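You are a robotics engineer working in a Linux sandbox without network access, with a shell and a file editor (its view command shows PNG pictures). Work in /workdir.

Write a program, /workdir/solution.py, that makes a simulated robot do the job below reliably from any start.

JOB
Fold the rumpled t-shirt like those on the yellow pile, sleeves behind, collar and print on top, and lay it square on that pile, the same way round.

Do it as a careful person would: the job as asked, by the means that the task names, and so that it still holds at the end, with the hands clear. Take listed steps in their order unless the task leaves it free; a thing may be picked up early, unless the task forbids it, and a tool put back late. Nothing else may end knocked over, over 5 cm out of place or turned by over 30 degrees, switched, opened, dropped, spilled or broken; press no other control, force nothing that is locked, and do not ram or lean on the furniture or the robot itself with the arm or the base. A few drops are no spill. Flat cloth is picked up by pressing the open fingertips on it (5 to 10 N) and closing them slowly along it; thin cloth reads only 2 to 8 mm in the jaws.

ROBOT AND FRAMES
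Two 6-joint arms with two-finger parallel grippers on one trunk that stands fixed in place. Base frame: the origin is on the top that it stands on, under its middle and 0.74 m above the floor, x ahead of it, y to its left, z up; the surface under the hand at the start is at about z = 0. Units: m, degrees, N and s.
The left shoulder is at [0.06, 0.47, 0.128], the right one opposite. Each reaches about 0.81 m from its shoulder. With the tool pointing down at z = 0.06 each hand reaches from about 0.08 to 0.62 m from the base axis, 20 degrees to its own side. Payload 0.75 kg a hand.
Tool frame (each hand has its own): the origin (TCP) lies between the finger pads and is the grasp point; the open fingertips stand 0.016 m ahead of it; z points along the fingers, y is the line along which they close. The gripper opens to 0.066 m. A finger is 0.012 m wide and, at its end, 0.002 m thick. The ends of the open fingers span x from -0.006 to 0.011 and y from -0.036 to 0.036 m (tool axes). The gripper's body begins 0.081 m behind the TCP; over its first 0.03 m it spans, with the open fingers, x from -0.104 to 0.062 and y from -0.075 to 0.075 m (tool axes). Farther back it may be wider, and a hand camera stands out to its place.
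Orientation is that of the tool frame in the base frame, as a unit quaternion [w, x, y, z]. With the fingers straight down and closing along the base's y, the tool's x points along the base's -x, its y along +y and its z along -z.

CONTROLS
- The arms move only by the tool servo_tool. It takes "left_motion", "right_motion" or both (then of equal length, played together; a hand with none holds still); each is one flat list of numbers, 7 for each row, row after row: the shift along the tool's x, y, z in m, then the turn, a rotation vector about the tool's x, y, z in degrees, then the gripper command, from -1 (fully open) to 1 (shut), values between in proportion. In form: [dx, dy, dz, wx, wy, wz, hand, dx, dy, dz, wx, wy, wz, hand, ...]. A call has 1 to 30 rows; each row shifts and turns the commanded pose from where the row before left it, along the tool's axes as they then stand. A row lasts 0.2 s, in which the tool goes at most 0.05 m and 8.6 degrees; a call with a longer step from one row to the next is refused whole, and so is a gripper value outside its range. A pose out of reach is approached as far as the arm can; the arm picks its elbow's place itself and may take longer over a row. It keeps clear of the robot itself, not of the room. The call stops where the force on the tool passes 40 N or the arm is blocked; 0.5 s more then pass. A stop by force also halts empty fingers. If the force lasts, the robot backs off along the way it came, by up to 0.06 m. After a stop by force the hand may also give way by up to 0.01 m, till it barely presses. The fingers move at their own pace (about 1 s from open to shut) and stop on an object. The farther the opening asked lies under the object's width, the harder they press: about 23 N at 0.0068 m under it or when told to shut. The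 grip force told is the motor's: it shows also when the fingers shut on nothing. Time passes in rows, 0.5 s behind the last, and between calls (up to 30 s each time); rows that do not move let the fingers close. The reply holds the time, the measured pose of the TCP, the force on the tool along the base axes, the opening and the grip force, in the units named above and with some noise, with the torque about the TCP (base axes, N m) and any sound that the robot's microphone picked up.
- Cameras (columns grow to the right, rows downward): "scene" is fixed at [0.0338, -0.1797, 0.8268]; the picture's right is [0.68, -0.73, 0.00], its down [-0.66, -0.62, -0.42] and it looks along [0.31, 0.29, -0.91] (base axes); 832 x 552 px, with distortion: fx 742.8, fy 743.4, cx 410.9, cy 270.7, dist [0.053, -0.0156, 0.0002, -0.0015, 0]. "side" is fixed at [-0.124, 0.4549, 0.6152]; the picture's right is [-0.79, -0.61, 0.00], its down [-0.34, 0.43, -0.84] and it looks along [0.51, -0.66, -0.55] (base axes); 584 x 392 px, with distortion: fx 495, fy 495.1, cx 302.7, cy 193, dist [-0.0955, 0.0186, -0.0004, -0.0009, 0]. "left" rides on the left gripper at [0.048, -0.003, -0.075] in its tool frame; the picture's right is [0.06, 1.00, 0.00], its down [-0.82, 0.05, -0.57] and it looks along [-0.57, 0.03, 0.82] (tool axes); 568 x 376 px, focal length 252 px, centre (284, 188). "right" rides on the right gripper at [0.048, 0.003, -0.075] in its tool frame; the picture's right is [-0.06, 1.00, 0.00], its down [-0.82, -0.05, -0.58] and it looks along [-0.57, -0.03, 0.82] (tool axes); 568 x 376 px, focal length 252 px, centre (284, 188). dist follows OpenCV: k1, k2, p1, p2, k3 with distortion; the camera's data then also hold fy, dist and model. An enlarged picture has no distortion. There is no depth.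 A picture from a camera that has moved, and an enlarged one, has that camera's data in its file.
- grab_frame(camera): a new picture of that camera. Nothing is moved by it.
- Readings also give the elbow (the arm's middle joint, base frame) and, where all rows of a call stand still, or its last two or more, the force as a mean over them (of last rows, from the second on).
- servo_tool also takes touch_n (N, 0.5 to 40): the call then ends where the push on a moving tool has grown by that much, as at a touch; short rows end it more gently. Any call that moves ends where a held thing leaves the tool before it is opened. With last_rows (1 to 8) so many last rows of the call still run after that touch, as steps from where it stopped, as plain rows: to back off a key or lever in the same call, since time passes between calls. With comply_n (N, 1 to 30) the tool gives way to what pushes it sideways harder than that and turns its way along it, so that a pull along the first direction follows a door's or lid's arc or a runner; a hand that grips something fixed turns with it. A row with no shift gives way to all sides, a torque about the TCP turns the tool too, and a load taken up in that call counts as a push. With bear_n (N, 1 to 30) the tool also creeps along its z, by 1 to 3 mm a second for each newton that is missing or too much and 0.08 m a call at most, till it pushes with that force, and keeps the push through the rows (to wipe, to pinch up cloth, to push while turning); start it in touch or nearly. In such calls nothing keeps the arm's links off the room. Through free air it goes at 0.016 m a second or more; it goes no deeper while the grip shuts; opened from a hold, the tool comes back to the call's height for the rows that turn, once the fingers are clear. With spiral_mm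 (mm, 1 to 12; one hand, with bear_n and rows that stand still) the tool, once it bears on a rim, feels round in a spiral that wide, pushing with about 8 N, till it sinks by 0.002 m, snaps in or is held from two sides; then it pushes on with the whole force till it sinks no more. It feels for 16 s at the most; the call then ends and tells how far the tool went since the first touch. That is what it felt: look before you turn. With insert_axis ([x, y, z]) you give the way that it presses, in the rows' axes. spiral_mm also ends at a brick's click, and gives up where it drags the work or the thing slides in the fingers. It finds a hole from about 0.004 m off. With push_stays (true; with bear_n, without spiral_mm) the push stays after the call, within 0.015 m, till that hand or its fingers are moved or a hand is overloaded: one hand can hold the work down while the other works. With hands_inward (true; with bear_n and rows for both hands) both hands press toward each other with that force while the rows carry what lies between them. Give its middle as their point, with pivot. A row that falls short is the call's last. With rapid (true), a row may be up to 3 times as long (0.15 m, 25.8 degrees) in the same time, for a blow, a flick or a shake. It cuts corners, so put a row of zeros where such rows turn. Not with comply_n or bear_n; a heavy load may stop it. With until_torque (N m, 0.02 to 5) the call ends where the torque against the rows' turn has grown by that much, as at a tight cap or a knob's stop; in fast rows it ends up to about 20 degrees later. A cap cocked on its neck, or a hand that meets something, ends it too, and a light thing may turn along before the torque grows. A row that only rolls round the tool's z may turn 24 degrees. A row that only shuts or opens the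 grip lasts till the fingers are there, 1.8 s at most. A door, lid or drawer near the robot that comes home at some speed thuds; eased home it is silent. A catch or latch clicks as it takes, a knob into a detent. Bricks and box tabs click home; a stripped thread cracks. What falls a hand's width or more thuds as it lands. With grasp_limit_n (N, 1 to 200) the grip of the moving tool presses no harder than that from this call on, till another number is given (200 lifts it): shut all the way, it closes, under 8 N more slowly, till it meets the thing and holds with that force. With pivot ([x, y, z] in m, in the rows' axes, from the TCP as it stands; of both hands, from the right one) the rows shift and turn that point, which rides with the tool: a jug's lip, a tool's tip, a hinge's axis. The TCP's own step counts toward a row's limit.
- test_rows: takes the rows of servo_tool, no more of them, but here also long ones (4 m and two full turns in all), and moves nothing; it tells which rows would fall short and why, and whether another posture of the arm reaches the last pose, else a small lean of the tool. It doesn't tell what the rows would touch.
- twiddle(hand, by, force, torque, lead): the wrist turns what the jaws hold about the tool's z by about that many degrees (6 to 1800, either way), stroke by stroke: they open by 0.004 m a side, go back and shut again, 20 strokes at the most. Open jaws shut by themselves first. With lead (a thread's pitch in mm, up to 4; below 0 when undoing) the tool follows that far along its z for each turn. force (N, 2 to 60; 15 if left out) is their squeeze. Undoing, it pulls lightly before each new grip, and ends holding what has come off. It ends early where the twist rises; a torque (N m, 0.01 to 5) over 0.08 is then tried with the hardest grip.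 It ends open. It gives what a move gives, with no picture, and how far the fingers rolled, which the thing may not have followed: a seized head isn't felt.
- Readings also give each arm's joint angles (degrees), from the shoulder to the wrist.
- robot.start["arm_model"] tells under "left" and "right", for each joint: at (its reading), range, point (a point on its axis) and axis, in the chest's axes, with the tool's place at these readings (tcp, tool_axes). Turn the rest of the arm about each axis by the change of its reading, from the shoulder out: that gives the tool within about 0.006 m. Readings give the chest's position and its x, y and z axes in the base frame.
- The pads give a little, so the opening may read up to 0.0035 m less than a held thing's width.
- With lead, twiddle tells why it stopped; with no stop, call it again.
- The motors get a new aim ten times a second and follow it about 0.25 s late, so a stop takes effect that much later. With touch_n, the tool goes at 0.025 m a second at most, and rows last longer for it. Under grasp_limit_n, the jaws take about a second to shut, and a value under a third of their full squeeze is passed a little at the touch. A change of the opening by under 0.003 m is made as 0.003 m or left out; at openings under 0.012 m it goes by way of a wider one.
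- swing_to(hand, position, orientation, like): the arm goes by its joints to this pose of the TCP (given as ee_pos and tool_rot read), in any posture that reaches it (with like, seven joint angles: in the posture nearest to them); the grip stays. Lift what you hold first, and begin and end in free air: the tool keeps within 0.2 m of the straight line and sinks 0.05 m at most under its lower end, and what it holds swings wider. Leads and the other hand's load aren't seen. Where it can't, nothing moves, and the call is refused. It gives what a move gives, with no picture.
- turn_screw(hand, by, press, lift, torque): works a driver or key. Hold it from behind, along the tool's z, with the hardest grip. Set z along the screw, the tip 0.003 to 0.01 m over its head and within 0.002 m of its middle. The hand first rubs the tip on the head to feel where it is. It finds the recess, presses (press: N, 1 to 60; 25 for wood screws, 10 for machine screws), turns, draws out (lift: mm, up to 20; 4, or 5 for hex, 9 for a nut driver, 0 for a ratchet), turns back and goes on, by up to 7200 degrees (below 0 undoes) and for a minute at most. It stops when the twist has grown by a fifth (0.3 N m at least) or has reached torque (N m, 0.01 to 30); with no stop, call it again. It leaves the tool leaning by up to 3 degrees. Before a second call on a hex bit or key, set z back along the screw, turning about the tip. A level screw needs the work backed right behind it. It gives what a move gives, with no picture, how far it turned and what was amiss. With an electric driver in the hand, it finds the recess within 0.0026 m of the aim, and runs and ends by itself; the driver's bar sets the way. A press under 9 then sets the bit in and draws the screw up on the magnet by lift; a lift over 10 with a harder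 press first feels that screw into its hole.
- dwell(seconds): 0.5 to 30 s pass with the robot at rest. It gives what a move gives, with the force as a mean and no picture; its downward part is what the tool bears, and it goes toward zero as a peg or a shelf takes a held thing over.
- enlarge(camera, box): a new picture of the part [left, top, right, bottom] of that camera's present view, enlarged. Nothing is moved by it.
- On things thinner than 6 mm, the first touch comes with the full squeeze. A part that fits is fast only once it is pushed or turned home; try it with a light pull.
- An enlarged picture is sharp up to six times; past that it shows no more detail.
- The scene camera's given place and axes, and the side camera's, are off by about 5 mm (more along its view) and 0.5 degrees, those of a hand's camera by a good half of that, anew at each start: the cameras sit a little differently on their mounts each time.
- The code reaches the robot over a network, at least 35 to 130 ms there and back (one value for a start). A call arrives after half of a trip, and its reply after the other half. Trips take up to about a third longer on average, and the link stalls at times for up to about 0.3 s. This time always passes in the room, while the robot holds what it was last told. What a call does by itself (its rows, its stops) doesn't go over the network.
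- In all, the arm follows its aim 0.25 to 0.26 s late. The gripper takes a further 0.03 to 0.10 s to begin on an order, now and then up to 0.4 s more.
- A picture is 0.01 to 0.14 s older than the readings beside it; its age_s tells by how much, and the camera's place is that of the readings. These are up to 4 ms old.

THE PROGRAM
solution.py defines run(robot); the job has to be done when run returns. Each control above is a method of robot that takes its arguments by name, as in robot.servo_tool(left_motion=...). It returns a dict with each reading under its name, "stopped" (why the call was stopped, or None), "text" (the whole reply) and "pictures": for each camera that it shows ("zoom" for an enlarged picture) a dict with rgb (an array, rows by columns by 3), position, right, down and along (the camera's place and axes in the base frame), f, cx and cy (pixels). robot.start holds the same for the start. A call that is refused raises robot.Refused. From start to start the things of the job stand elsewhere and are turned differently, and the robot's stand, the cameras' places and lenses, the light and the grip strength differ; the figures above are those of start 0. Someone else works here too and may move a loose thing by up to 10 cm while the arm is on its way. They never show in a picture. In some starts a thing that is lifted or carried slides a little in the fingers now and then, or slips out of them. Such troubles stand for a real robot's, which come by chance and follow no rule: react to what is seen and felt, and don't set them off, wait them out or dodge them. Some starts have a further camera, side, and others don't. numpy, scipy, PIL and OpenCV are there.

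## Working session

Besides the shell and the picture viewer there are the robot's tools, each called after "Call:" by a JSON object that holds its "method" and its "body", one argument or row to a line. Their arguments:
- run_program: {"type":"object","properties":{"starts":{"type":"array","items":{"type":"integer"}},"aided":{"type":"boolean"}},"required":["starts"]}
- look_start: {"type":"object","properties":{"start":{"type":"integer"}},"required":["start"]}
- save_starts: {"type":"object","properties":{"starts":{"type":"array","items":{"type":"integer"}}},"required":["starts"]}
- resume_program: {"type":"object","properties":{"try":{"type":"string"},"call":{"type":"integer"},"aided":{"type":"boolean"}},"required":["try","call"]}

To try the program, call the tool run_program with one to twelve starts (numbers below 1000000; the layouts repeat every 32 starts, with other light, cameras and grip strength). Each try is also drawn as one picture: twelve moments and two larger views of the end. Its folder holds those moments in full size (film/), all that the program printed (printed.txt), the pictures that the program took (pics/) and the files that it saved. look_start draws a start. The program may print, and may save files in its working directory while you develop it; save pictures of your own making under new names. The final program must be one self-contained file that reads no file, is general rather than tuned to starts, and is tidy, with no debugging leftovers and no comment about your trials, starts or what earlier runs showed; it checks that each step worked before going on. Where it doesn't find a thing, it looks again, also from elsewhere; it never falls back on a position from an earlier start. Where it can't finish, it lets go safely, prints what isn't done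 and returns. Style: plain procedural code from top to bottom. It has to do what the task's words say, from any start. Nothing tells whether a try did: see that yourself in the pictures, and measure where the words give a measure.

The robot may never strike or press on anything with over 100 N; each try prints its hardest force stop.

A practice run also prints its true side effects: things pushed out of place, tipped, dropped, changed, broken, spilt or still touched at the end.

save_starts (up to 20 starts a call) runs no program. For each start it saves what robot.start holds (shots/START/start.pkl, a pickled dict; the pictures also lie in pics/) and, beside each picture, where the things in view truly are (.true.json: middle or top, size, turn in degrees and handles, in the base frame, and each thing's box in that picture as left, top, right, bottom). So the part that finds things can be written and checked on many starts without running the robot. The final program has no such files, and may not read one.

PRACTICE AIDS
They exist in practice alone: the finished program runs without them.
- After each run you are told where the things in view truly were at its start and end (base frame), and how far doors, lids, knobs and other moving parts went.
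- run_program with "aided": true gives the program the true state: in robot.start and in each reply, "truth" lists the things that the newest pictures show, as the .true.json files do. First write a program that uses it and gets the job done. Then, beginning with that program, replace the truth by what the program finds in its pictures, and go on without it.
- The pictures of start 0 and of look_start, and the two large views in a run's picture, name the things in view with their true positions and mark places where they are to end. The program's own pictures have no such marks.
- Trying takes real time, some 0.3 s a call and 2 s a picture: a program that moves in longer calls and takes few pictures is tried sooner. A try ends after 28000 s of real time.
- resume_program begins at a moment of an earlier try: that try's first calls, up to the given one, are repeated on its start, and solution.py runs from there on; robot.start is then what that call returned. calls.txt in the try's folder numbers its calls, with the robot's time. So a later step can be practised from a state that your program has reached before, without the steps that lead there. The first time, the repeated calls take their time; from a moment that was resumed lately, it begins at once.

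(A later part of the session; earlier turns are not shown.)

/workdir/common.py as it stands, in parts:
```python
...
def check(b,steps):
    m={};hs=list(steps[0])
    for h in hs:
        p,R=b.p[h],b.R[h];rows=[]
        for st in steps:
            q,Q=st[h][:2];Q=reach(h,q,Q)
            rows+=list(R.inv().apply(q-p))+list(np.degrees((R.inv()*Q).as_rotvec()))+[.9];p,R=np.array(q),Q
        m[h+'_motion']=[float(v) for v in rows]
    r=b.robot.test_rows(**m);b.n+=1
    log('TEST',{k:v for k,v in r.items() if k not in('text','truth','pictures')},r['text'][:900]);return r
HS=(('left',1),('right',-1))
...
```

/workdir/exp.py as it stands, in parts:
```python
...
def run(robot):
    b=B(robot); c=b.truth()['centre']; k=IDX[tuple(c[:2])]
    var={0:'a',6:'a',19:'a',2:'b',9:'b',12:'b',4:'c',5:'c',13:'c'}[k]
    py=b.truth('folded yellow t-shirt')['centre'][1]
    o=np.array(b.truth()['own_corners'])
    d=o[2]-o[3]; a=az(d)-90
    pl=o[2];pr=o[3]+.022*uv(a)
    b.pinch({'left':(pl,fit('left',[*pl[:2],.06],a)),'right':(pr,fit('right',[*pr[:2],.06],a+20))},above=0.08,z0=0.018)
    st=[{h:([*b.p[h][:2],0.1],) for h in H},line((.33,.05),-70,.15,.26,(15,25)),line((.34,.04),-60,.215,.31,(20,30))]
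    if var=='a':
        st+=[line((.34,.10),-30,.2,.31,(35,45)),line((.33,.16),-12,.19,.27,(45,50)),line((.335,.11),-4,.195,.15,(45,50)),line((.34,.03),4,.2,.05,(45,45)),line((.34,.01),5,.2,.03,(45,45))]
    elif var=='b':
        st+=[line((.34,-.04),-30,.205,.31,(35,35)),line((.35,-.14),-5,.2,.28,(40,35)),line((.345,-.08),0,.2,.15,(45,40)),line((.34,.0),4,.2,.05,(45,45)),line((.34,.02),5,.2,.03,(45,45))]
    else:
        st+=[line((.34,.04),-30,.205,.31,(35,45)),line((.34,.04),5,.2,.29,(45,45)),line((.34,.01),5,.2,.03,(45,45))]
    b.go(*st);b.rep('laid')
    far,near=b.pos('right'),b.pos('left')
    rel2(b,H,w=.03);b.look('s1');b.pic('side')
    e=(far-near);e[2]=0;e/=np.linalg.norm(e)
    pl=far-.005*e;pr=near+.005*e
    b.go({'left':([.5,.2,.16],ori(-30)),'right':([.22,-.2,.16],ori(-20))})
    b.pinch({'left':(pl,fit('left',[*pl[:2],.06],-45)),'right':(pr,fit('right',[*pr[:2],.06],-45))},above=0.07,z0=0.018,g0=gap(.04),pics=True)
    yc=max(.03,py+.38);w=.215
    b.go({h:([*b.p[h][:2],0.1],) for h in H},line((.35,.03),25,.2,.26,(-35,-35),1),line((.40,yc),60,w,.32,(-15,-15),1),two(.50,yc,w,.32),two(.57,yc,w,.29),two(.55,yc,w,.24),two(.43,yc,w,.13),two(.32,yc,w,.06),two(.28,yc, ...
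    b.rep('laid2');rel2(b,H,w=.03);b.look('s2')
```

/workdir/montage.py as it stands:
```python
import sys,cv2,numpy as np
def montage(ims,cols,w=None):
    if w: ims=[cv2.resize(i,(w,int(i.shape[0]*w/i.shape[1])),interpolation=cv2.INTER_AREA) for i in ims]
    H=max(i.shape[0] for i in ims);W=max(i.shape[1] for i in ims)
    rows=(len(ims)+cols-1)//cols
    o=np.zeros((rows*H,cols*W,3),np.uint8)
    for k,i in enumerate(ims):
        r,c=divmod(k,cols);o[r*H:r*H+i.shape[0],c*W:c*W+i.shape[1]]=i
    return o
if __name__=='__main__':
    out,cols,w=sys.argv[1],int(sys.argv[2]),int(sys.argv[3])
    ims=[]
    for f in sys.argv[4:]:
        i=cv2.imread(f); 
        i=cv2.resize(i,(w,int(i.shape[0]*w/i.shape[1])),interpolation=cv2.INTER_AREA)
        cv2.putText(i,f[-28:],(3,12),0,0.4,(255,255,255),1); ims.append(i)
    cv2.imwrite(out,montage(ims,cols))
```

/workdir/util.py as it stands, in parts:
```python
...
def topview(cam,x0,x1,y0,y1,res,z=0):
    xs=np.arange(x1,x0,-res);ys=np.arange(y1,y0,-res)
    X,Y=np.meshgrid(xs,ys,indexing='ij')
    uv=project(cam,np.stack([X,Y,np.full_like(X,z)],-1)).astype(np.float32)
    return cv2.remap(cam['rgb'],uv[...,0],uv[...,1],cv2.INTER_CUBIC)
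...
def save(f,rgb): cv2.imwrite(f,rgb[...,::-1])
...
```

Call:
{"method": "run_program", "body": {
  "starts": [0,6,19,2,9,12,4,5,13],
  "aided": true
}}

```text
start 0: the program ran to its end; ended at 44 s after 26 calls; force stops 0; side effects: none; picture: runs/021_start0/film.png
truly, at the start (base frame, m): yellow t-shirt middle [0.362, 0.06, 0.023], its own corners (two of the hem, then the upper outer ends) [[0.44, 0.106, 0.002], [0.356, 0.14, 0.015], [0.282, 0.127, 0.011], [0.426, -0.026, 0.001]], the middle of its top edge [0.249, 0.06, 0.015], 24% lying open; folded yellow t-shirt middle [0.303, -0.365, 0.051], turned -90.0 degrees; folded white t-shirt middle [0.323, 0.457, 0.071], turned -91.0 degrees; folded white t-shirt middle [0.324, 0.454, 0.05], turned -90.0 degrees; folded yellow t-shirt middle [0.303, -0.371, 0.03], turned -89.0 degrees; folded white t-shirt middle [0.322, 0.449, 0.03], turned -89.0 degrees; folded yellow t-shirt middle [0.308, -0.366, 0.01], turned -91.0 degrees; folded white t-shirt middle [0.328, 0.455, 0.01], turned -91.0 degrees
truly, at the end (base frame, m): yellow t-shirt middle [0.428, -0.168, 0.016], its own corners (two of the hem, then the upper outer ends) [[0.359, -0.2, 0.002], [0.514, -0.249, 0.015], [0.309, -0.179, 0.001], [0.4, -0.056, 0.006]], the middle of its top edge [0.503, -0.208, 0.041], 31% lying open; folded white t-shirt middle [0.323, 0.457, 0.071], turned -91.0 degrees; folded white t-shirt middle [0.324, 0.454, 0.05], turned -90.0 degrees; folded yellow t-shirt middle [0.303, -0.365, 0.051], turned -90.0 degrees; folded white t-shirt middle [0.322, 0.449, 0.03], turned -89.0 degrees; folded yellow t-shirt middle [0.303, -0.371, 0.03], turned -89.0 degrees; folded white t-shirt middle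 [0.328, 0.455, 0.01], turned -91.0 degrees; folded yellow t-shirt middle [0.308, -0.366, 0.01], turned -91.0 degrees; caddy cross wall middle [0.455, -0.763, 0.037], turned 0.0 degrees; marker plate middle [0.335, -0.79, 0.008], turned -90.0 degrees

start 6: the program ran to its end; ended at 41 s after 31 calls; force stops 0; side effects: none; picture: runs/021_start6/film.png
truly, at the start (base frame, m): yellow t-shirt middle [0.313, 0.099, 0.023], its own corners (two of the hem, then the upper outer ends) [[0.398, 0.133, 0.002], [0.319, 0.18, 0.015], [0.244, 0.177, 0.011], [0.364, 0.005, 0.001]], the middle of its top edge [0.202, 0.115, 0.015], 24% lying open; folded white t-shirt middle [0.323, 0.457, 0.071], turned -91.0 degrees; folded white t-shirt middle [0.324, 0.454, 0.05], turned -90.0 degrees; folded yellow t-shirt middle [0.303, -0.365, 0.051], turned -90.0 degrees; folded white t-shirt middle [0.322, 0.449, 0.03], turned -89.0 degrees; folded yellow t-shirt middle [0.303, -0.371, 0.03], turned -89.0 degrees; folded yellow t-shirt middle [0.308, -0.366, 0.01], turned -91.0 degrees; folded white t-shirt middle [0.328, 0.455, 0.01], turned -91.0 degrees
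truly, at the end (base frame, m): yellow t-shirt middle [0.332, 0.05, 0.006], its own corners (two of the hem, then the upper outer ends) [[0.497, 0.206, 0.002], [0.494, -0.071, 0.01], [0.285, -0.173, 0.016], [0.267, 0.258, 0.008]], the middle of its top edge [0.341, 0.04, 0.006], 68% lying open; folded white t-shirt middle [0.323, 0.457, 0.071], turned -91.0 degrees; folded white t-shirt middle [0.324, 0.454, 0.05], turned -90.0 degrees; folded yellow t-shirt middle [0.303, -0.365, 0.051], turned -90.0 degrees; folded white t-shirt middle [0.322, 0.449, 0.03], turned -89.0 degrees; folded yellow t-shirt middle [0.303, -0.371, 0.03], turned -89.0 degrees; folded white t-shirt middle [0.328, 0.455, 0.01], turned -91.0 degrees; folded yellow t-shirt middle [0.308, -0.366, 0.01], turned -91.0 degrees; caddy cross wall middle [0.455, -0.763, 0.037], turned 0.0 degrees; marker plate middle [0.335, -0.79, 0.008], turned -90.0 degrees

start 19: the program ran to its end; ended at 47 s after 29 calls; force stops 0; side effects: none; picture: runs/021_start19/film.png
truly, at the start (base frame, m): yellow t-shirt middle [0.227, 0.099, 0.023], its own corners (two of the hem, then the upper outer ends) [[0.303, 0.15, 0.002], [0.216, 0.179, 0.015], [0.143, 0.161, 0.011], [0.297, 0.017, 0.001]], the middle of its top edge [0.115, 0.091, 0.015], 23% lying open; folded white t-shirt middle [0.273, 0.507, 0.071], turned -91.0 degrees; folded white t-shirt middle [0.274, 0.504, 0.05], turned -90.0 degrees; folded yellow t-shirt middle [0.253, -0.315, 0.051], turned -90.0 degrees; folded white t-shirt middle [0.272, 0.499, 0.03], turned -89.0 degrees; folded yellow t-shirt middle [0.253, -0.321, 0.03], turned -89.0 degrees; folded white t-shirt middle [0.278, 0.505, 0.01], turned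 -91.0 degrees; folded yellow t-shirt middle [0.258, -0.316, 0.01], turned -91.0 degrees; caddy cross wall middle [0.405, -0.713, 0.037], turned 0.0 degrees; caddy cross wall middle [0.405, -0.751, 0.037], turned 0.0 degrees; marker plate middle [0.285, -0.74, 0.008], turned -90.0 degrees; cross wall holder middle [0.405, -0.77, 0.008], turned -90.0 degrees; pink memo block middle [0.195, -0.78, 0.039], turned -90.0 degrees
truly, at the end (base frame, m): yellow t-shirt middle [0.317, 0.096, 0.006], its own corners (two of the hem, then the upper outer ends) [[0.475, 0.24, 0.002], [0.47, -0.055, 0.005], [0.285, -0.107, 0.006], [0.274, 0.283, 0.003]], the middle of its top edge [0.349, 0.094, 0.006], 65% lying open; folded white t-shirt middle [0.273, 0.507, 0.071], turned -91.0 degrees; folded white t-shirt middle [0.274, 0.504, 0.05], turned -90.0 degrees; folded yellow t-shirt middle [0.253, -0.315, 0.051], turned -90.0 degrees; folded white t-shirt middle [0.272, 0.499, 0.03], turned -89.0 degrees; folded yellow t-shirt middle [0.253, -0.321, 0.03], turned -89.0 degrees; folded white t-shirt middle [0.278, 0.505, 0.01], turned -91.0 degrees; folded yellow t-shirt middle [0.258, -0.316, 0.01], turned -91.0 degrees; caddy cross wall middle [0.405, -0.713, 0.037], turned 0.0 degrees; caddy cross wall middle [0.405, -0.751, 0.037], turned 0.0 degrees; marker plate middle [0.285, -0.74, 0.008], turned -90.0 degrees; cross wall holder middle [0.405, -0.77, 0.008], turned -90.0 degrees; pink memo block middle [0.195, -0.78, 0.039], turned -90.0 degrees

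start 2: the program ran to its end; ended at 46 s after 30 calls; force stops 0; side effects: none; picture: runs/021_start2/film.png
truly, at the start (base frame, m): yellow t-shirt middle [0.337, 0.16, 0.023], its own corners (two of the hem, then the upper outer ends) [[0.423, 0.192, 0.002], [0.345, 0.24, 0.015], [0.27, 0.24, 0.011], [0.386, 0.064, 0.001]], the middle of its top edge [0.226, 0.179, 0.015], 24% lying open; folded white t-shirt middle [0.323, 0.557, 0.071], turned -91.0 degrees; caddy cross wall middle [0.455, -0.663, 0.037], turned 0.0 degrees; folded white t-shirt middle [0.324, 0.554, 0.05], turned -90.0 degrees; folded yellow t-shirt middle [0.303, -0.265, 0.051], turned -90.0 degrees; folded white t-shirt middle [0.322, 0.549, 0.03], turned -89.0 degrees; folded yellow t-shirt middle [0.303, -0.271, 0.03], turned -89.0 degrees; caddy cross wall middle [0.455, -0.701, 0.037], turned 0.0 degrees; folded yellow t-shirt middle [0.308, -0.266, 0.01], turned -91.0 degrees; marker plate middle [0.335, -0.69, 0.008], turned -90.0 degrees; folded white t-shirt middle [0.328, 0.555, 0.01], turned -91.0 degrees; cross wall holder middle [0.455, -0.72, 0.008], turned -90.0 degrees; pink memo block middle [0.245, -0.73, 0.039], turned -90.0 degrees
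truly, at the end (base frame, m): yellow t-shirt middle [0.363, 0.115, 0.006], its own corners (two of the hem, then the upper outer ends) [[0.508, 0.262, 0.002], [0.536, -0.019, 0.002], [0.308, -0.103, 0.005], [0.286, 0.326, 0.011]], the middle of its top edge [0.356, 0.112, 0.006], 71% lying open; folded white t-shirt middle [0.323, 0.557, 0.071], turned -91.0 degrees; folded white t-shirt middle [0.324, 0.554, 0.05], turned -90.0 degrees; folded yellow t-shirt middle [0.303, -0.265, 0.051], turned -90.0 degrees; folded white t-shirt middle [0.322, 0.549, 0.03], turned -89.0 degrees; folded yellow t-shirt middle [0.303, -0.271, 0.03], turned -89.0 degrees; folded white t-shirt middle [0.328, 0.555, 0.01], turned -91.0 degrees; folded yellow t-shirt middle [0.308, -0.266, 0.01], turned -91.0 degrees; caddy cross wall middle [0.455, -0.663, 0.037], turned 0.0 degrees; marker plate middle [0.335, -0.69, 0.008], turned -90.0 degrees; caddy cross wall middle [0.455, -0.701, 0.037], turned 0.0 degrees; pink memo block middle [0.245, -0.73, 0.039], turned -90.0 degrees; cross wall holder middle [0.455, -0.72, 0.008], turned -90.0 degrees

start 9: the program ran to its end; ended at 42 s after 30 calls; force stops 0; side effects: none; picture: runs/021_start9/film.png
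truly, at the start (base frame, m): yellow t-shirt middle [0.292, 0.055, 0.023], its own corners (two of the hem, then the upper outer ends) [[0.383, 0.062, 0.002], [0.322, 0.13, 0.015], [0.25, 0.151, 0.011], [0.312, -0.05, 0.001]], the middle of its top edge [0.191, 0.104, 0.015], 24% lying open; folded yellow t-shirt middle [0.303, -0.365, 0.051], turned -90.0 degrees; folded yellow t-shirt middle [0.303, -0.371, 0.03], turned -89.0 degrees; folded white t-shirt middle [0.323, 0.457, 0.071], turned -91.0 degrees; folded yellow t-shirt middle [0.308, -0.366, 0.01], turned -91.0 degrees; folded white t-shirt middle [0.324, 0.454, 0.05], turned -90.0 degrees; folded white t-shirt middle [0.322, 0.449, 0.03], turned -89.0 degrees; folded white t-shirt middle [0.328, 0.455, 0.01], turned -91.0 degrees
truly, at the end (base frame, m): yellow t-shirt middle [0.334, 0.015, 0.007], its own corners (two of the hem, then the upper outer ends) [[0.496, 0.159, 0.002], [0.498, -0.134, 0.002], [0.291, -0.183, 0.001], [0.251, 0.236, 0.015]], the middle of its top edge [0.356, 0.031, 0.006], 67% lying open; folded white t-shirt middle [0.323, 0.457, 0.071], turned -91.0 degrees; folded white t-shirt middle [0.324, 0.454, 0.05], turned -90.0 degrees; folded yellow t-shirt middle [0.303, -0.365, 0.051], turned -90.0 degrees; folded white t-shirt middle [0.322, 0.449, 0.03], turned -89.0 degrees; folded yellow t-shirt middle [0.303, -0.371, 0.03], turned -89.0 degrees; folded white t-shirt middle [0.328, 0.455, 0.01], turned -91.0 degrees; folded yellow t-shirt middle [0.308, -0.366, 0.01], turned -91.0 degrees; caddy cross wall middle [0.455, -0.763, 0.037], turned 0.0 degrees; marker plate middle [0.335, -0.79, 0.008], turned -90.0 degrees

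start 12: the program ran to its end; ended at 41 s after 31 calls; force stops 0; side effects: none; picture: runs/021_start12/film.png
truly, at the start (base frame, m): yellow t-shirt middle [0.236, 0.052, 0.023], its own corners (two of the hem, then the upper outer ends) [[0.325, 0.034, 0.002], [0.285, 0.116, 0.015], [0.22, 0.155, 0.011], [0.227, -0.055, 0.001]], the middle of its top edge [0.151, 0.126, 0.015], 24% lying open; folded white t-shirt middle [0.323, 0.457, 0.071], turned -91.0 degrees; folded white t-shirt middle [0.323, 0.454, 0.05], turned -90.0 degrees; folded yellow t-shirt middle [0.303, -0.365, 0.051], turned -90.0 degrees; folded white t-shirt middle [0.322, 0.449, 0.03], turned -89.0 degrees; folded white t-shirt middle [0.327, 0.456, 0.01], turned -91.0 degrees; folded yellow t-shirt middle [0.303, -0.371, 0.03], turned -89.0 degrees; folded yellow t-shirt middle [0.308, -0.365, 0.01], turned -91.0 degrees
truly, at the end (base frame, m): yellow t-shirt middle [0.331, 0.001, 0.007], its own corners (two of the hem, then the upper outer ends) [[0.477, 0.175, 0.002], [0.514, -0.119, 0.003], [0.274, -0.205, 0.001], [0.259, 0.203, 0.001]], the middle of its top edge [0.331, -0.009, 0.006], 68% lying open; folded white t-shirt middle [0.323, 0.457, 0.071], turned -91.0 degrees; folded white t-shirt middle [0.323, 0.454, 0.05], turned -90.0 degrees; folded yellow t-shirt middle [0.303, -0.365, 0.051], turned -90.0 degrees; folded white t-shirt middle [0.322, 0.449, 0.03], turned -89.0 degrees; folded yellow t-shirt middle [0.303, -0.371, 0.03], turned -89.0 degrees; folded white t-shirt middle [0.327, 0.456, 0.01], turned -91.0 degrees; folded yellow t-shirt middle [0.308, -0.365, 0.01], turned -91.0 degrees; caddy cross wall middle [0.455, -0.763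, 0.037], turned 0.0 degrees; marker plate middle [0.335, -0.79, 0.008], turned -90.0 degrees

start 4: the program ran to its end; ended at 47 s after 31 calls; force stops 0; side effects: none; picture: runs/021_start4/film.png
truly, at the start (base frame, m): yellow t-shirt middle [0.261, 0.073, 0.023], its own corners (two of the hem, then the upper outer ends) [[0.343, 0.111, 0.002], [0.262, 0.153, 0.015], [0.187, 0.146, 0.011], [0.317, -0.019, 0.001]], the middle of its top edge [0.149, 0.082, 0.015], 24% lying open; folded white t-shirt middle [0.323, 0.507, 0.071], turned -91.0 degrees; folded white t-shirt middle [0.324, 0.504, 0.05], turned -90.0 degrees; folded white t-shirt middle [0.322, 0.499, 0.03], turned -89.0 degrees; folded white t-shirt middle [0.328, 0.505, 0.01], turned -91.0 degrees; folded yellow t-shirt middle [0.303, -0.315, 0.051], turned -90.0 degrees; folded yellow t-shirt middle [0.303, -0.321, 0.03], turned -89.0 degrees; folded yellow t-shirt middle [0.308, -0.316, 0.01], turned -91.0 degrees
truly, at the end (base frame, m): yellow t-shirt middle [0.323, 0.067, 0.007], its own corners (two of the hem, then the upper outer ends) [[0.474, 0.211, 0.002], [0.485, -0.069, 0.011], [0.295, -0.123, 0.007], [0.25, 0.279, 0.009]], the middle of its top edge [0.353, 0.077, 0.006], 64% lying open; folded white t-shirt middle [0.323, 0.507, 0.071], turned -91.0 degrees; folded white t-shirt middle [0.324, 0.504, 0.05], turned -90.0 degrees; folded yellow t-shirt middle [0.303, -0.315, 0.051], turned -90.0 degrees; folded white t-shirt middle [0.322, 0.499, 0.03], turned -89.0 degrees; folded yellow t-shirt middle [0.303, -0.321, 0.03], turned -89.0 degrees; folded white t-shirt middle [0.328, 0.505, 0.01], turned -91.0 degrees; folded yellow t-shirt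 middle [0.308, -0.316, 0.01], turned -91.0 degrees; caddy cross wall middle [0.455, -0.713, 0.037], turned 0.0 degrees; marker plate middle [0.335, -0.74, 0.008], turned -90.0 degrees; caddy cross wall middle [0.455, -0.751, 0.037], turned 0.0 degrees; cross wall holder middle [0.455, -0.77, 0.008], turned -90.0 degrees

start 5: the program ran to its end; ended at 40 s after 27 calls; force stops 0; side effects: none; picture: runs/021_start5/film.png
truly, at the start (base frame, m): yellow t-shirt middle [0.276, 0.049, 0.023], its own corners (two of the hem, then the upper outer ends) [[0.365, 0.069, 0.002], [0.294, 0.127, 0.015], [0.22, 0.136, 0.011], [0.312, -0.053, 0.001]], the middle of its top edge [0.169, 0.081, 0.015], 24% lying open; folded white t-shirt middle [0.323, 0.507, 0.071], turned -91.0 degrees; folded yellow t-shirt middle [0.303, -0.315, 0.051], turned -90.0 degrees; folded white t-shirt middle [0.323, 0.504, 0.05], turned -90.0 degrees; folded white t-shirt middle [0.322, 0.499, 0.03], turned -89.0 degrees; folded yellow t-shirt middle [0.303, -0.321, 0.03], turned -89.0 degrees; folded yellow t-shirt middle [0.308, -0.315, 0.01], turned -91.0 degrees; folded white t-shirt middle [0.327, 0.506, 0.01], turned -91.0 degrees
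truly, at the end (base frame, m): yellow t-shirt middle [0.338, 0.057, 0.006], its own corners (two of the hem, then the upper outer ends) [[0.472, 0.207, 0.002], [0.492, -0.076, 0.013], [0.343, -0.153, 0.006], [0.263, 0.27, 0.003]], the middle of its top edge [0.387, 0.071, 0.006], 64% lying open; folded white t-shirt middle [0.323, 0.507, 0.071], turned -91.0 degrees; folded white t-shirt middle [0.323, 0.504, 0.05], turned -90.0 degrees; folded yellow t-shirt middle [0.303, -0.315, 0.051], turned -90.0 degrees; folded white t-shirt middle [0.322, 0.499, 0.03], turned -89.0 degrees; folded yellow t-shirt middle [0.303, -0.321, 0.03], turned -89.0 degrees; folded white t-shirt middle [0.327, 0.506, 0.01], turned -91.0 degrees; folded yellow t-shirt middle [0.308, -0.315, 0.01], turned -91.0 degrees; caddy cross wall middle [0.455, -0.713, 0.037], turned 0.0 degrees; marker plate middle [0.335, -0.74, 0.008], turned -90.0 degrees; caddy cross wall middle [0.455, -0.751, 0.037], turned 0.0 degrees; cross wall holder middle [0.455, -0.77, 0.008], turned -90.0 degrees

start 13: the program ran to its end; ended at 44 s after 30 calls; force stops 0; side effects: none; picture: runs/021_start13/film.png
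truly, at the start (base frame, m): yellow t-shirt middle [0.321, 0.117, 0.023], its own corners (two of the hem, then the upper outer ends) [[0.394, 0.172, 0.002], [0.306, 0.197, 0.015], [0.234, 0.175, 0.011], [0.394, 0.039, 0.001]], the middle of its top edge [0.209, 0.105, 0.015], 24% lying open; folded white t-shirt middle [0.323, 0.507, 0.071], turned -91.0 degrees; folded white t-shirt middle [0.323, 0.504, 0.05], turned -90.0 degrees; folded white t-shirt middle [0.322, 0.499, 0.03], turned -89.0 degrees; folded yellow t-shirt middle [0.303, -0.315, 0.051], turned -90.0 degrees; folded white t-shirt middle [0.327, 0.506, 0.01], turned -91.0 degrees; folded yellow t-shirt middle [0.303, -0.321, 0.03], turned -89.0 degrees; folded yellow t-shirt middle [0.308, -0.315, 0.01], turned -91.0 degrees
truly, at the end (base frame, m): yellow t-shirt middle [0.337, 0.076, 0.006], its own corners (two of the hem, then the upper outer ends) [[0.499, 0.23, 0.004], [0.504, -0.063, 0.008], [0.297, -0.136, 0.012], [0.285, 0.289, 0.002]], the middle of its top edge [0.362, 0.07, 0.006], 68% lying open; folded white t-shirt middle [0.323, 0.507, 0.071], turned -91.0 degrees; folded white t-shirt middle [0.323, 0.504, 0.05], turned -90.0 degrees; folded yellow t-shirt middle [0.303, -0.315, 0.051], turned -90.0 degrees; folded white t-shirt middle [0.322, 0.499, 0.03], turned -89.0 degrees; folded yellow t-shirt middle [0.303, -0.321, 0.03], turned -89.0 degrees; folded white t-shirt middle [0.327, 0.506, 0.01], turned -91.0 degrees; folded yellow t-shirt middle [0.308, -0.315, 0.01], turned -91.0 degrees; caddy cross wall middle [0.455, -0.713, 0.037], turned 0.0 degrees; marker plate middle [0.335, -0.74, 0.008], turned -90.0 degrees; caddy cross wall middle [0.455, -0.751, 0.037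], turned 0.0 degrees
```

```bash
cd /workdir; python3 montage.py v/a.png 6 320 $(for s in 0 6 19 2 9 12 4 5 13; do ls runs/021_start$s/top_*; done); for s in 0 5; do cut -c1-250 runs/021_start$s/log.txt | grep -v -e '^clock' -e '^    own'; done
```

```text
[low #2] t=3.8 l: p=[0.2839, 0.125, 0.0268] err=[0.0027, -0.0024, 0.0088] F=[1.9, -2.1, 6.7] gap=0.05 gf=0.0; r: p=[0.4445, -0.0076, 0.0294] err=[-0.0001, 0.0024, 0.0114] F=[1.6, 3.4, 5.5] gap=0.05 gf=0.0;
[pressed #3] t=4.7 l: p=[0.2847, 0.1237, 0.0214] err=[0.0035, -0.0037, 0.0107] F=[1.8, -2.7, 12.3] gap=0.0498 gf=0.1; r: p=[0.4455, -0.007, 0.0235] err=[0.0009, 0.003, 0.014] F=[4.6, 5.7, 9.0] gap=0.05 gf=0.0;
[shut #4] t=6.3 l: p=[0.2859, 0.123, 0.0209] err=[0.0047, -0.0044, 0.0102] F=[3.4, -3.7, 9.7] gap=0.0046 gf=23.5; r: p=[0.4438, -0.0053, 0.0214] err=[-0.0008, 0.0047, 0.0119] F=[0.0, 0.6, 6.5] gap=0.0017 gf=22.8;
[laid #5] t=12.7 l: p=[0.1467, -0.0028, 0.0322] err=[0.0059, 0.0046, 0.0022] F=[-1.0, 15.5, -0.1] gap=0.0042 gf=23.2; r: p=[0.5363, 0.0322, 0.0367] err=[-0.0029, 0.0048, 0.0067] F=[-3.3, -2.1, 3.9] gap=0.0017 gf=22.9;
[s1 #8] t=22.5 l: p=[0.3276, 0.4192, 0.2596] err=[-0.0024, -0.0008, -0.0004] F=[-7.9, 1.2, -7.6] gap=0.0659 gf=0.0; r: p=[0.3319, -0.4191, 0.2559] err=[0.0019, 0.0009, -0.0041] F=[9.9, 2.3, 1.5] gap=0.0655 gf=0.0;
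[low #14] t=28.1 l: p=[0.5345, 0.0276, 0.0274] err=[0.0015, -0.0036, 0.0094] F=[2.9, -3.2, 5.2] gap=0.0399 gf=0.2; r: p=[0.1519, 0.004, 0.0268] err=[-0.0016, 0.0031, 0.0088] F=[0.7, 4.2, 5.2] gap=0.0397 gf=0.0;
[pressed #16] t=29.8 l: p=[0.5367, 0.0255, 0.019] err=[0.0037, -0.0057, 0.0189] F=[4.4, -4.9, 9.5] gap=0.0399 gf=0.0; r: p=[0.1522, 0.0039, 0.0199] err=[-0.0013, 0.003, 0.0107] F=[0.0, 3.5, 9.1] gap=0.0399 gf=0.1;
[shut #19] t=31.4 l: p=[0.5344, 0.0211, 0.0184] err=[0.0014, -0.0101, 0.0183] F=[-6.1, 2.1, 6.0] gap=0.0 gf=17.6; r: p=[0.1529, 0.004, 0.0195] err=[-0.0006, 0.0031, 0.0103] F=[0.3, 1.9, 7.8] gap=0.0029 gf=22.7;
[laid2 #23] t=39.7 l: p=[0.2809, 0.2443, 0.0285] err=[0.0009, -0.0007, -0.0015] F=[9.6, -10.2, -3.7] gap=0.0 gf=17.8; r: p=[0.2837, -0.1866, 0.0258] err=[0.0037, -0.0016, -0.0042] F=[11.4, 12.1, -3.1] gap=0.0027 gf=22.5;
[s2 #26] t=44.0 l: p=[0.3305, 0.4201, 0.2535] err=[0.0005, 0.0001, -0.0065] F=[-0.9, -0.3, -6.8] gap=0.0659 gf=0.1; r: p=[0.3295, -0.4182, 0.2521] err=[-0.0005, 0.0018, -0.0079] F=[1.0, 0.6, -7.6] gap=0.0657 gf=0.1;
[low #2] t=3.5 l: p=[0.2208, 0.1315, 0.0249] err=[0.0046, -0.0025, 0.0069] F=[2.2, -2.3, 7.6] gap=0.05 gf=0.0; r: p=[0.3335, -0.0428, 0.028] err=[0.0038, 0.0009, 0.01] F=[2.8, 3.2, 4.8] gap=0.05 gf=0.0;
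[pressed #4] t=5.1 l: p=[0.2212, 0.1295, 0.0214] err=[0.005, -0.0045, 0.0062] F=[2.5, -1.7, 10.4] gap=0.0499 gf=0.0; r: p=[0.3335, -0.0428, 0.0214] err=[0.0038, 0.0009, 0.0126] F=[2.9, 4.4, 11.9] gap=0.0499 gf=0.1;
[shut #5] t=7.5 l: p=[0.2208, 0.1299, 0.0214] err=[0.0046, -0.0041, 0.0062] F=[1.2, -0.5, 10.1] gap=0.0038 gf=32.8; r: p=[0.331, -0.0404, 0.0211] err=[0.0013, 0.0033, 0.0123] F=[0.1, 2.6, 8.9] gap=0.0018 gf=33.1;
[laid #6] t=13.4 l: p=[0.1488, -0.0079, 0.0375] err=[0.008, -0.0005, 0.0075] F=[3.8, -4.2, 5.6] gap=0.0038 gf=32.7; r: p=[0.5322, 0.0328, 0.0337] err=[-0.007, 0.0054, 0.0037] F=[-20.2, -20.0, 0.8] gap=0.0016 gf=32.9;
[s1 #9] t=18.1 l: p=[0.324, 0.4179, 0.2557] err=[-0.006, -0.0021, -0.0043] F=[-7.5, 1.7, -8.4] gap=0.0657 gf=0.2; r: p=[0.3314, -0.419, 0.2554] err=[0.0014, 0.001, -0.0046] F=[9.0, 1.5, 2.8] gap=0.0657 gf=0.0;
[low #15] t=23.8 l: p=[0.5306, 0.0296, 0.025] err=[0.0038, 0.0008, 0.007] F=[5.0, -4.6, 5.1] gap=0.0398 gf=0.0; r: p=[0.1551, -0.0019, 0.0262] err=[0.0017, 0.0031, 0.0082] F=[1.6, 2.9, 4.1] gap=0.0398 gf=0.0;
[pressed #17] t=25.4 l: p=[0.5298, 0.0297, 0.0169] err=[0.003, 0.0009, 0.0078] F=[5.1, -4.3, 9.3] gap=0.0396 gf=0.0; r: p=[0.1553, -0.0015, 0.0215] err=[0.0019, 0.0035, 0.0102] F=[1.8, 5.8, 11.9] gap=0.0401 gf=1.2;
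[shut #20] t=27.1 l: p=[0.5362, 0.0366, 0.0168] err=[0.0094, 0.0078, 0.0077] F=[-7.7, 12.3, 5.2] gap=0.0027 gf=32.8; r: p=[0.1549, -0.0017, 0.0212] err=[0.0015, 0.0033, 0.0099] F=[-1.6, -1.5, 6.9] gap=0.0023 gf=33.0;
[laid2 #24] t=35.3 l: p=[0.2822, 0.2773, 0.0271] err=[0.0022, -0.0027, -0.0029] F=[11.3, -10.4, -3.0] gap=0.0027 gf=33.1; r: p=[0.2808, -0.1481, 0.0255] err=[0.0008, 0.0019, -0.0045] F=[8.4, 13.4, -2.8] gap=0.0023 gf=33.0;
[s2 #27] t=39.6 l: p=[0.3285, 0.4206, 0.2545] err=[-0.0015, 0.0006, -0.0055] F=[-5.8, 0.4, -8.8] gap=0.0657 gf=0.0; r: p=[0.3286, -0.4192, 0.2513] err=[-0.0014, 0.0008, -0.0087] F=[0.6, -0.5, -7.6] gap=0.0661 gf=0.1;
```

View /workdir/v/a.png

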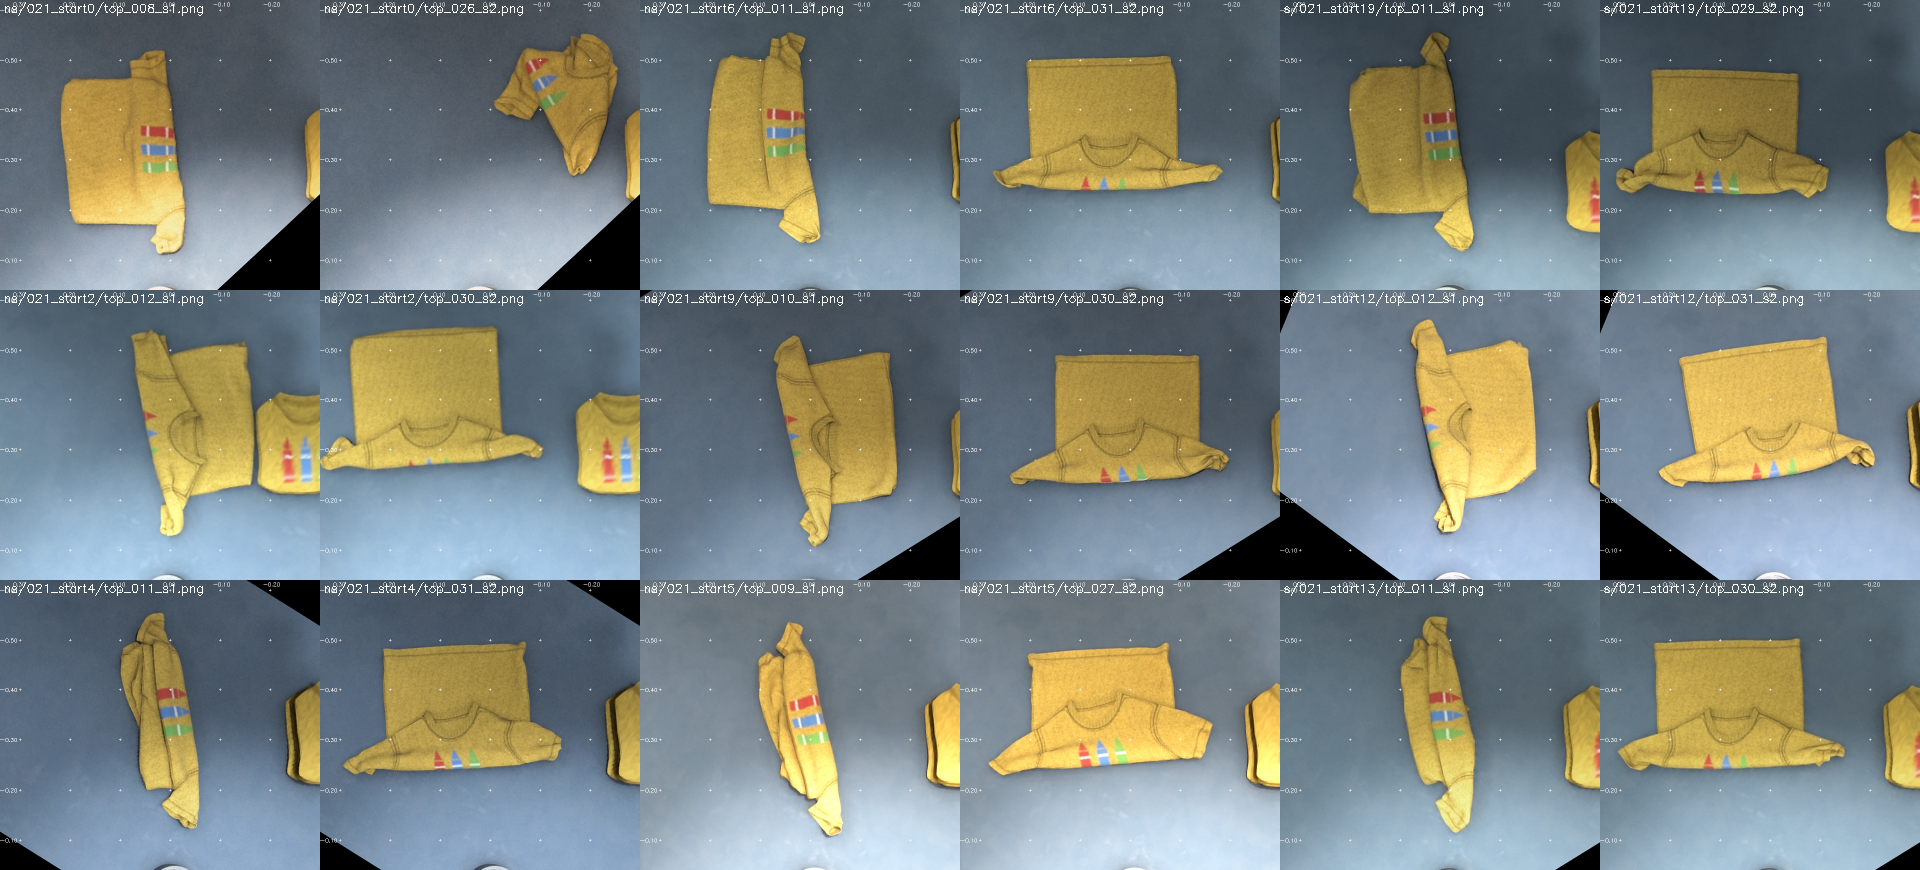

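```bash
cd /workdir; cat > t2.py <<'EOF'
from util import *
ims=[]
for s in range(0,32,2):
    st=pickle.load(open(f'shots/{s}/start.pkl','rb'));c=st['pictures']['scene']
    T=json.load(open(glob.glob(f'shots/{s}/**/*scene.true.json',recursive=True)[0]))
    T=T if isinstance(T,list) else T['things']
    t=[t for t in T if t['name']=='yellow t-shirt'][0]
    x,y=t['centre'][:2];bx=(x-.15,x+.15,y-.15,y+.15,.0007)
    im=topview(c,*bx,0.012)
    for i,p in enumerate(t['own_corners']+[t['neck']]):
        q=(int((bx[3]-p[1])/bx[4]),int((bx[1]-p[0])/bx[4]));cv2.circle(im,q,3,(255,0,255),-1);cv2.putText(im,'01BAN'[i],q,0,.6,(255,255,255),2)
    ims.append(im[:428,:428])
save('v/a.png',np.vstack([np.hstack(ims[i:i+4]) for i in range(0,12,4)]))
EOF
python3 t2.py; ls shots/0 shots/0/pics
```

```text
shots/0:
pics
start.pkl

shots/0/pics:
000_left.json
000_left.png
000_left.true.json
000_right.json
000_right.png
000_right.true.json
000_scene.json
000_scene.png
000_scene.true.json
000_side.json
000_side.png
000_side.true.json
```

View /workdir/v/a.png

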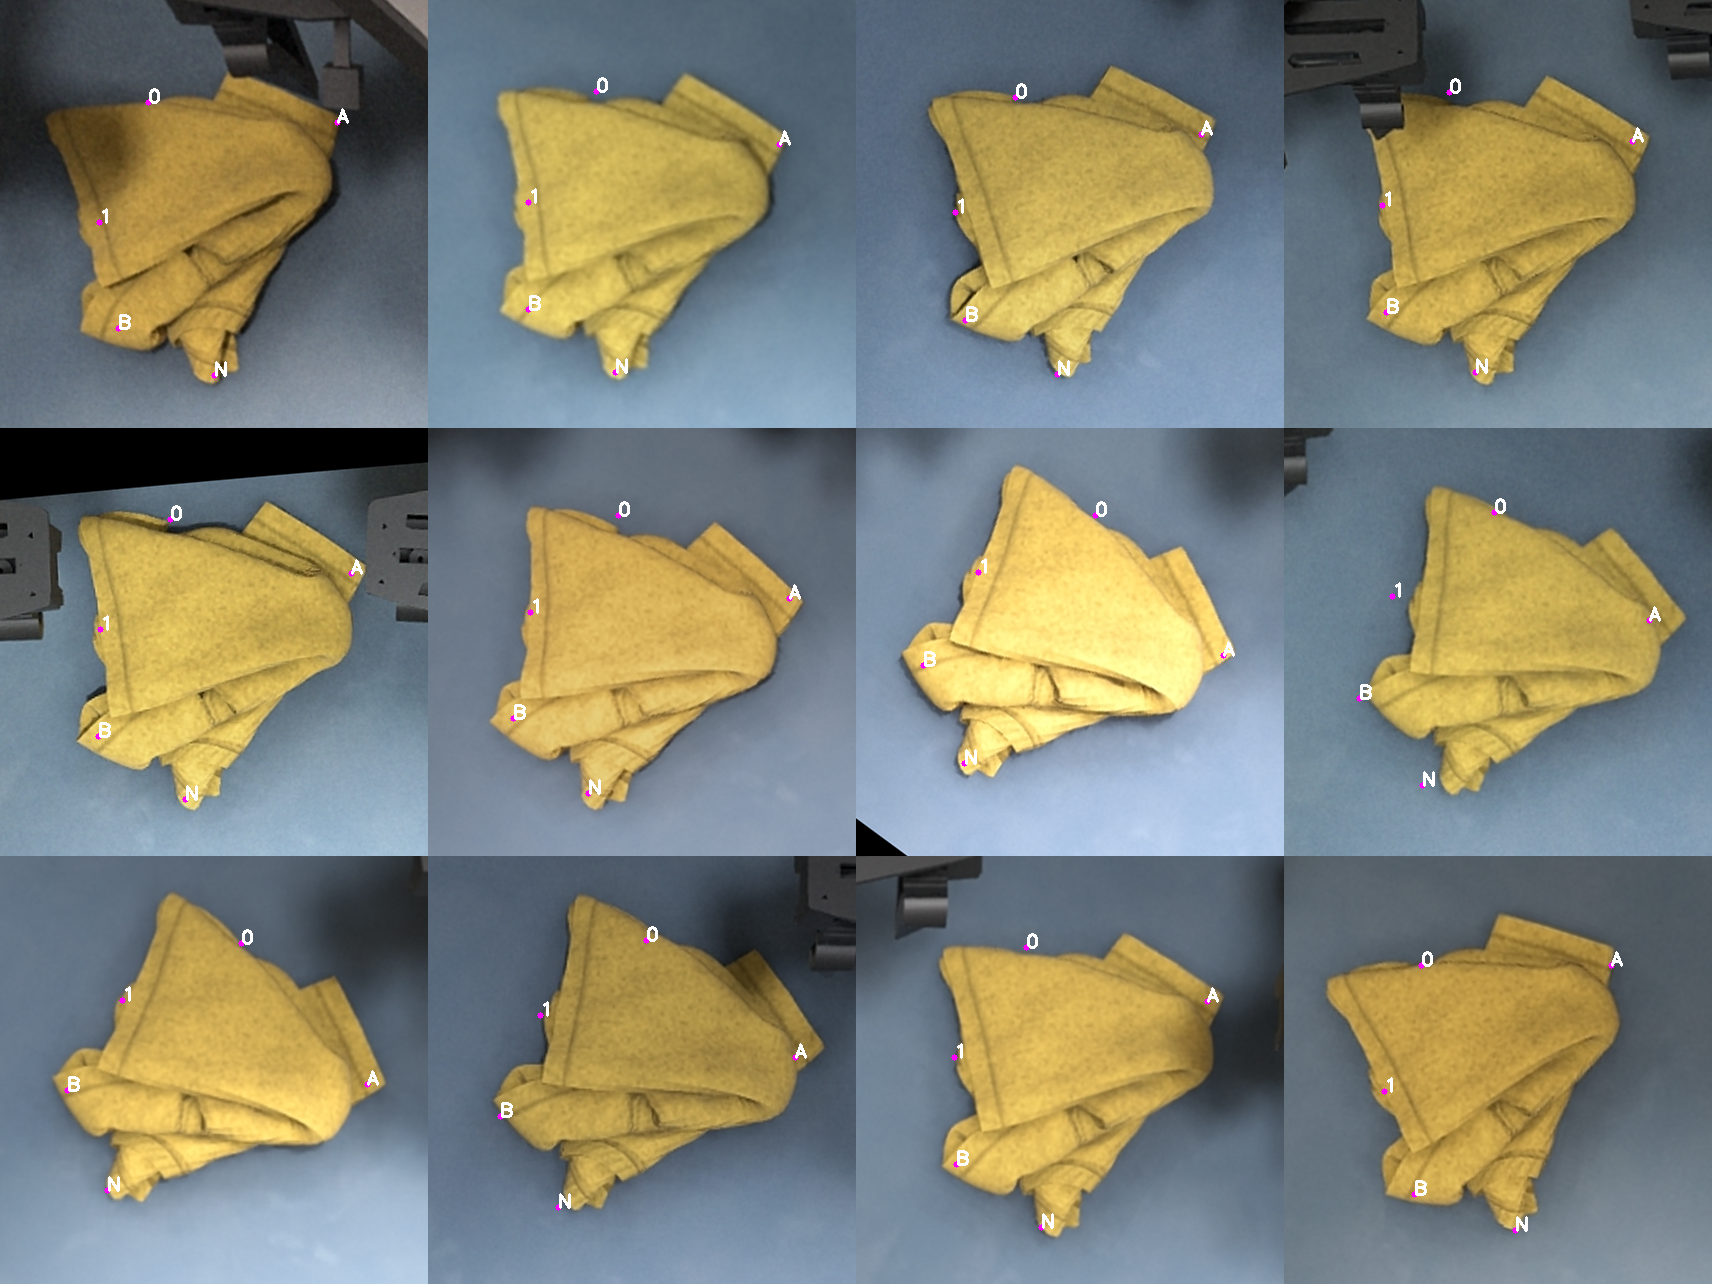

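```bash
cd /workdir; ls runs/021_start0/pics | tr '\n' ' '; python3 montage.py v/a.png 4 460 $(for s in 0 6 19 2 9 12 4 5; do ls runs/021_start$s/pics/*_left.png | sed -n 2p;  ls runs/021_start$s/pics/*_right.png | sed -n 2p; done); cat runs/021_start0/pics/000_left.json | tr -d ' \n'
```

```text
000_left.json 000_left.png 000_right.json 000_right.png 000_scene.json 000_scene.png 000_side.json 000_side.png 011_scene.json 011_scene.png 012_side.json 012_side.png 015_left.json 015_left.png 016_right.json 016_right.png 021_left.json 021_left.png 022_right.json 022_right.png 024_left.json 024_left.png 025_right.json 025_right.png 032_scene.json 032_scene.png {"position":[0.2725,0.1483,0.3042],"right":[-0.0576,0.9983,0.0087],"down":[0.8211,0.0424,0.5692],"along":[0.5679,0.0398,-0.8222],"f":251.7,"cx":284.0,"cy":188.0,"age_s":0.073}
```

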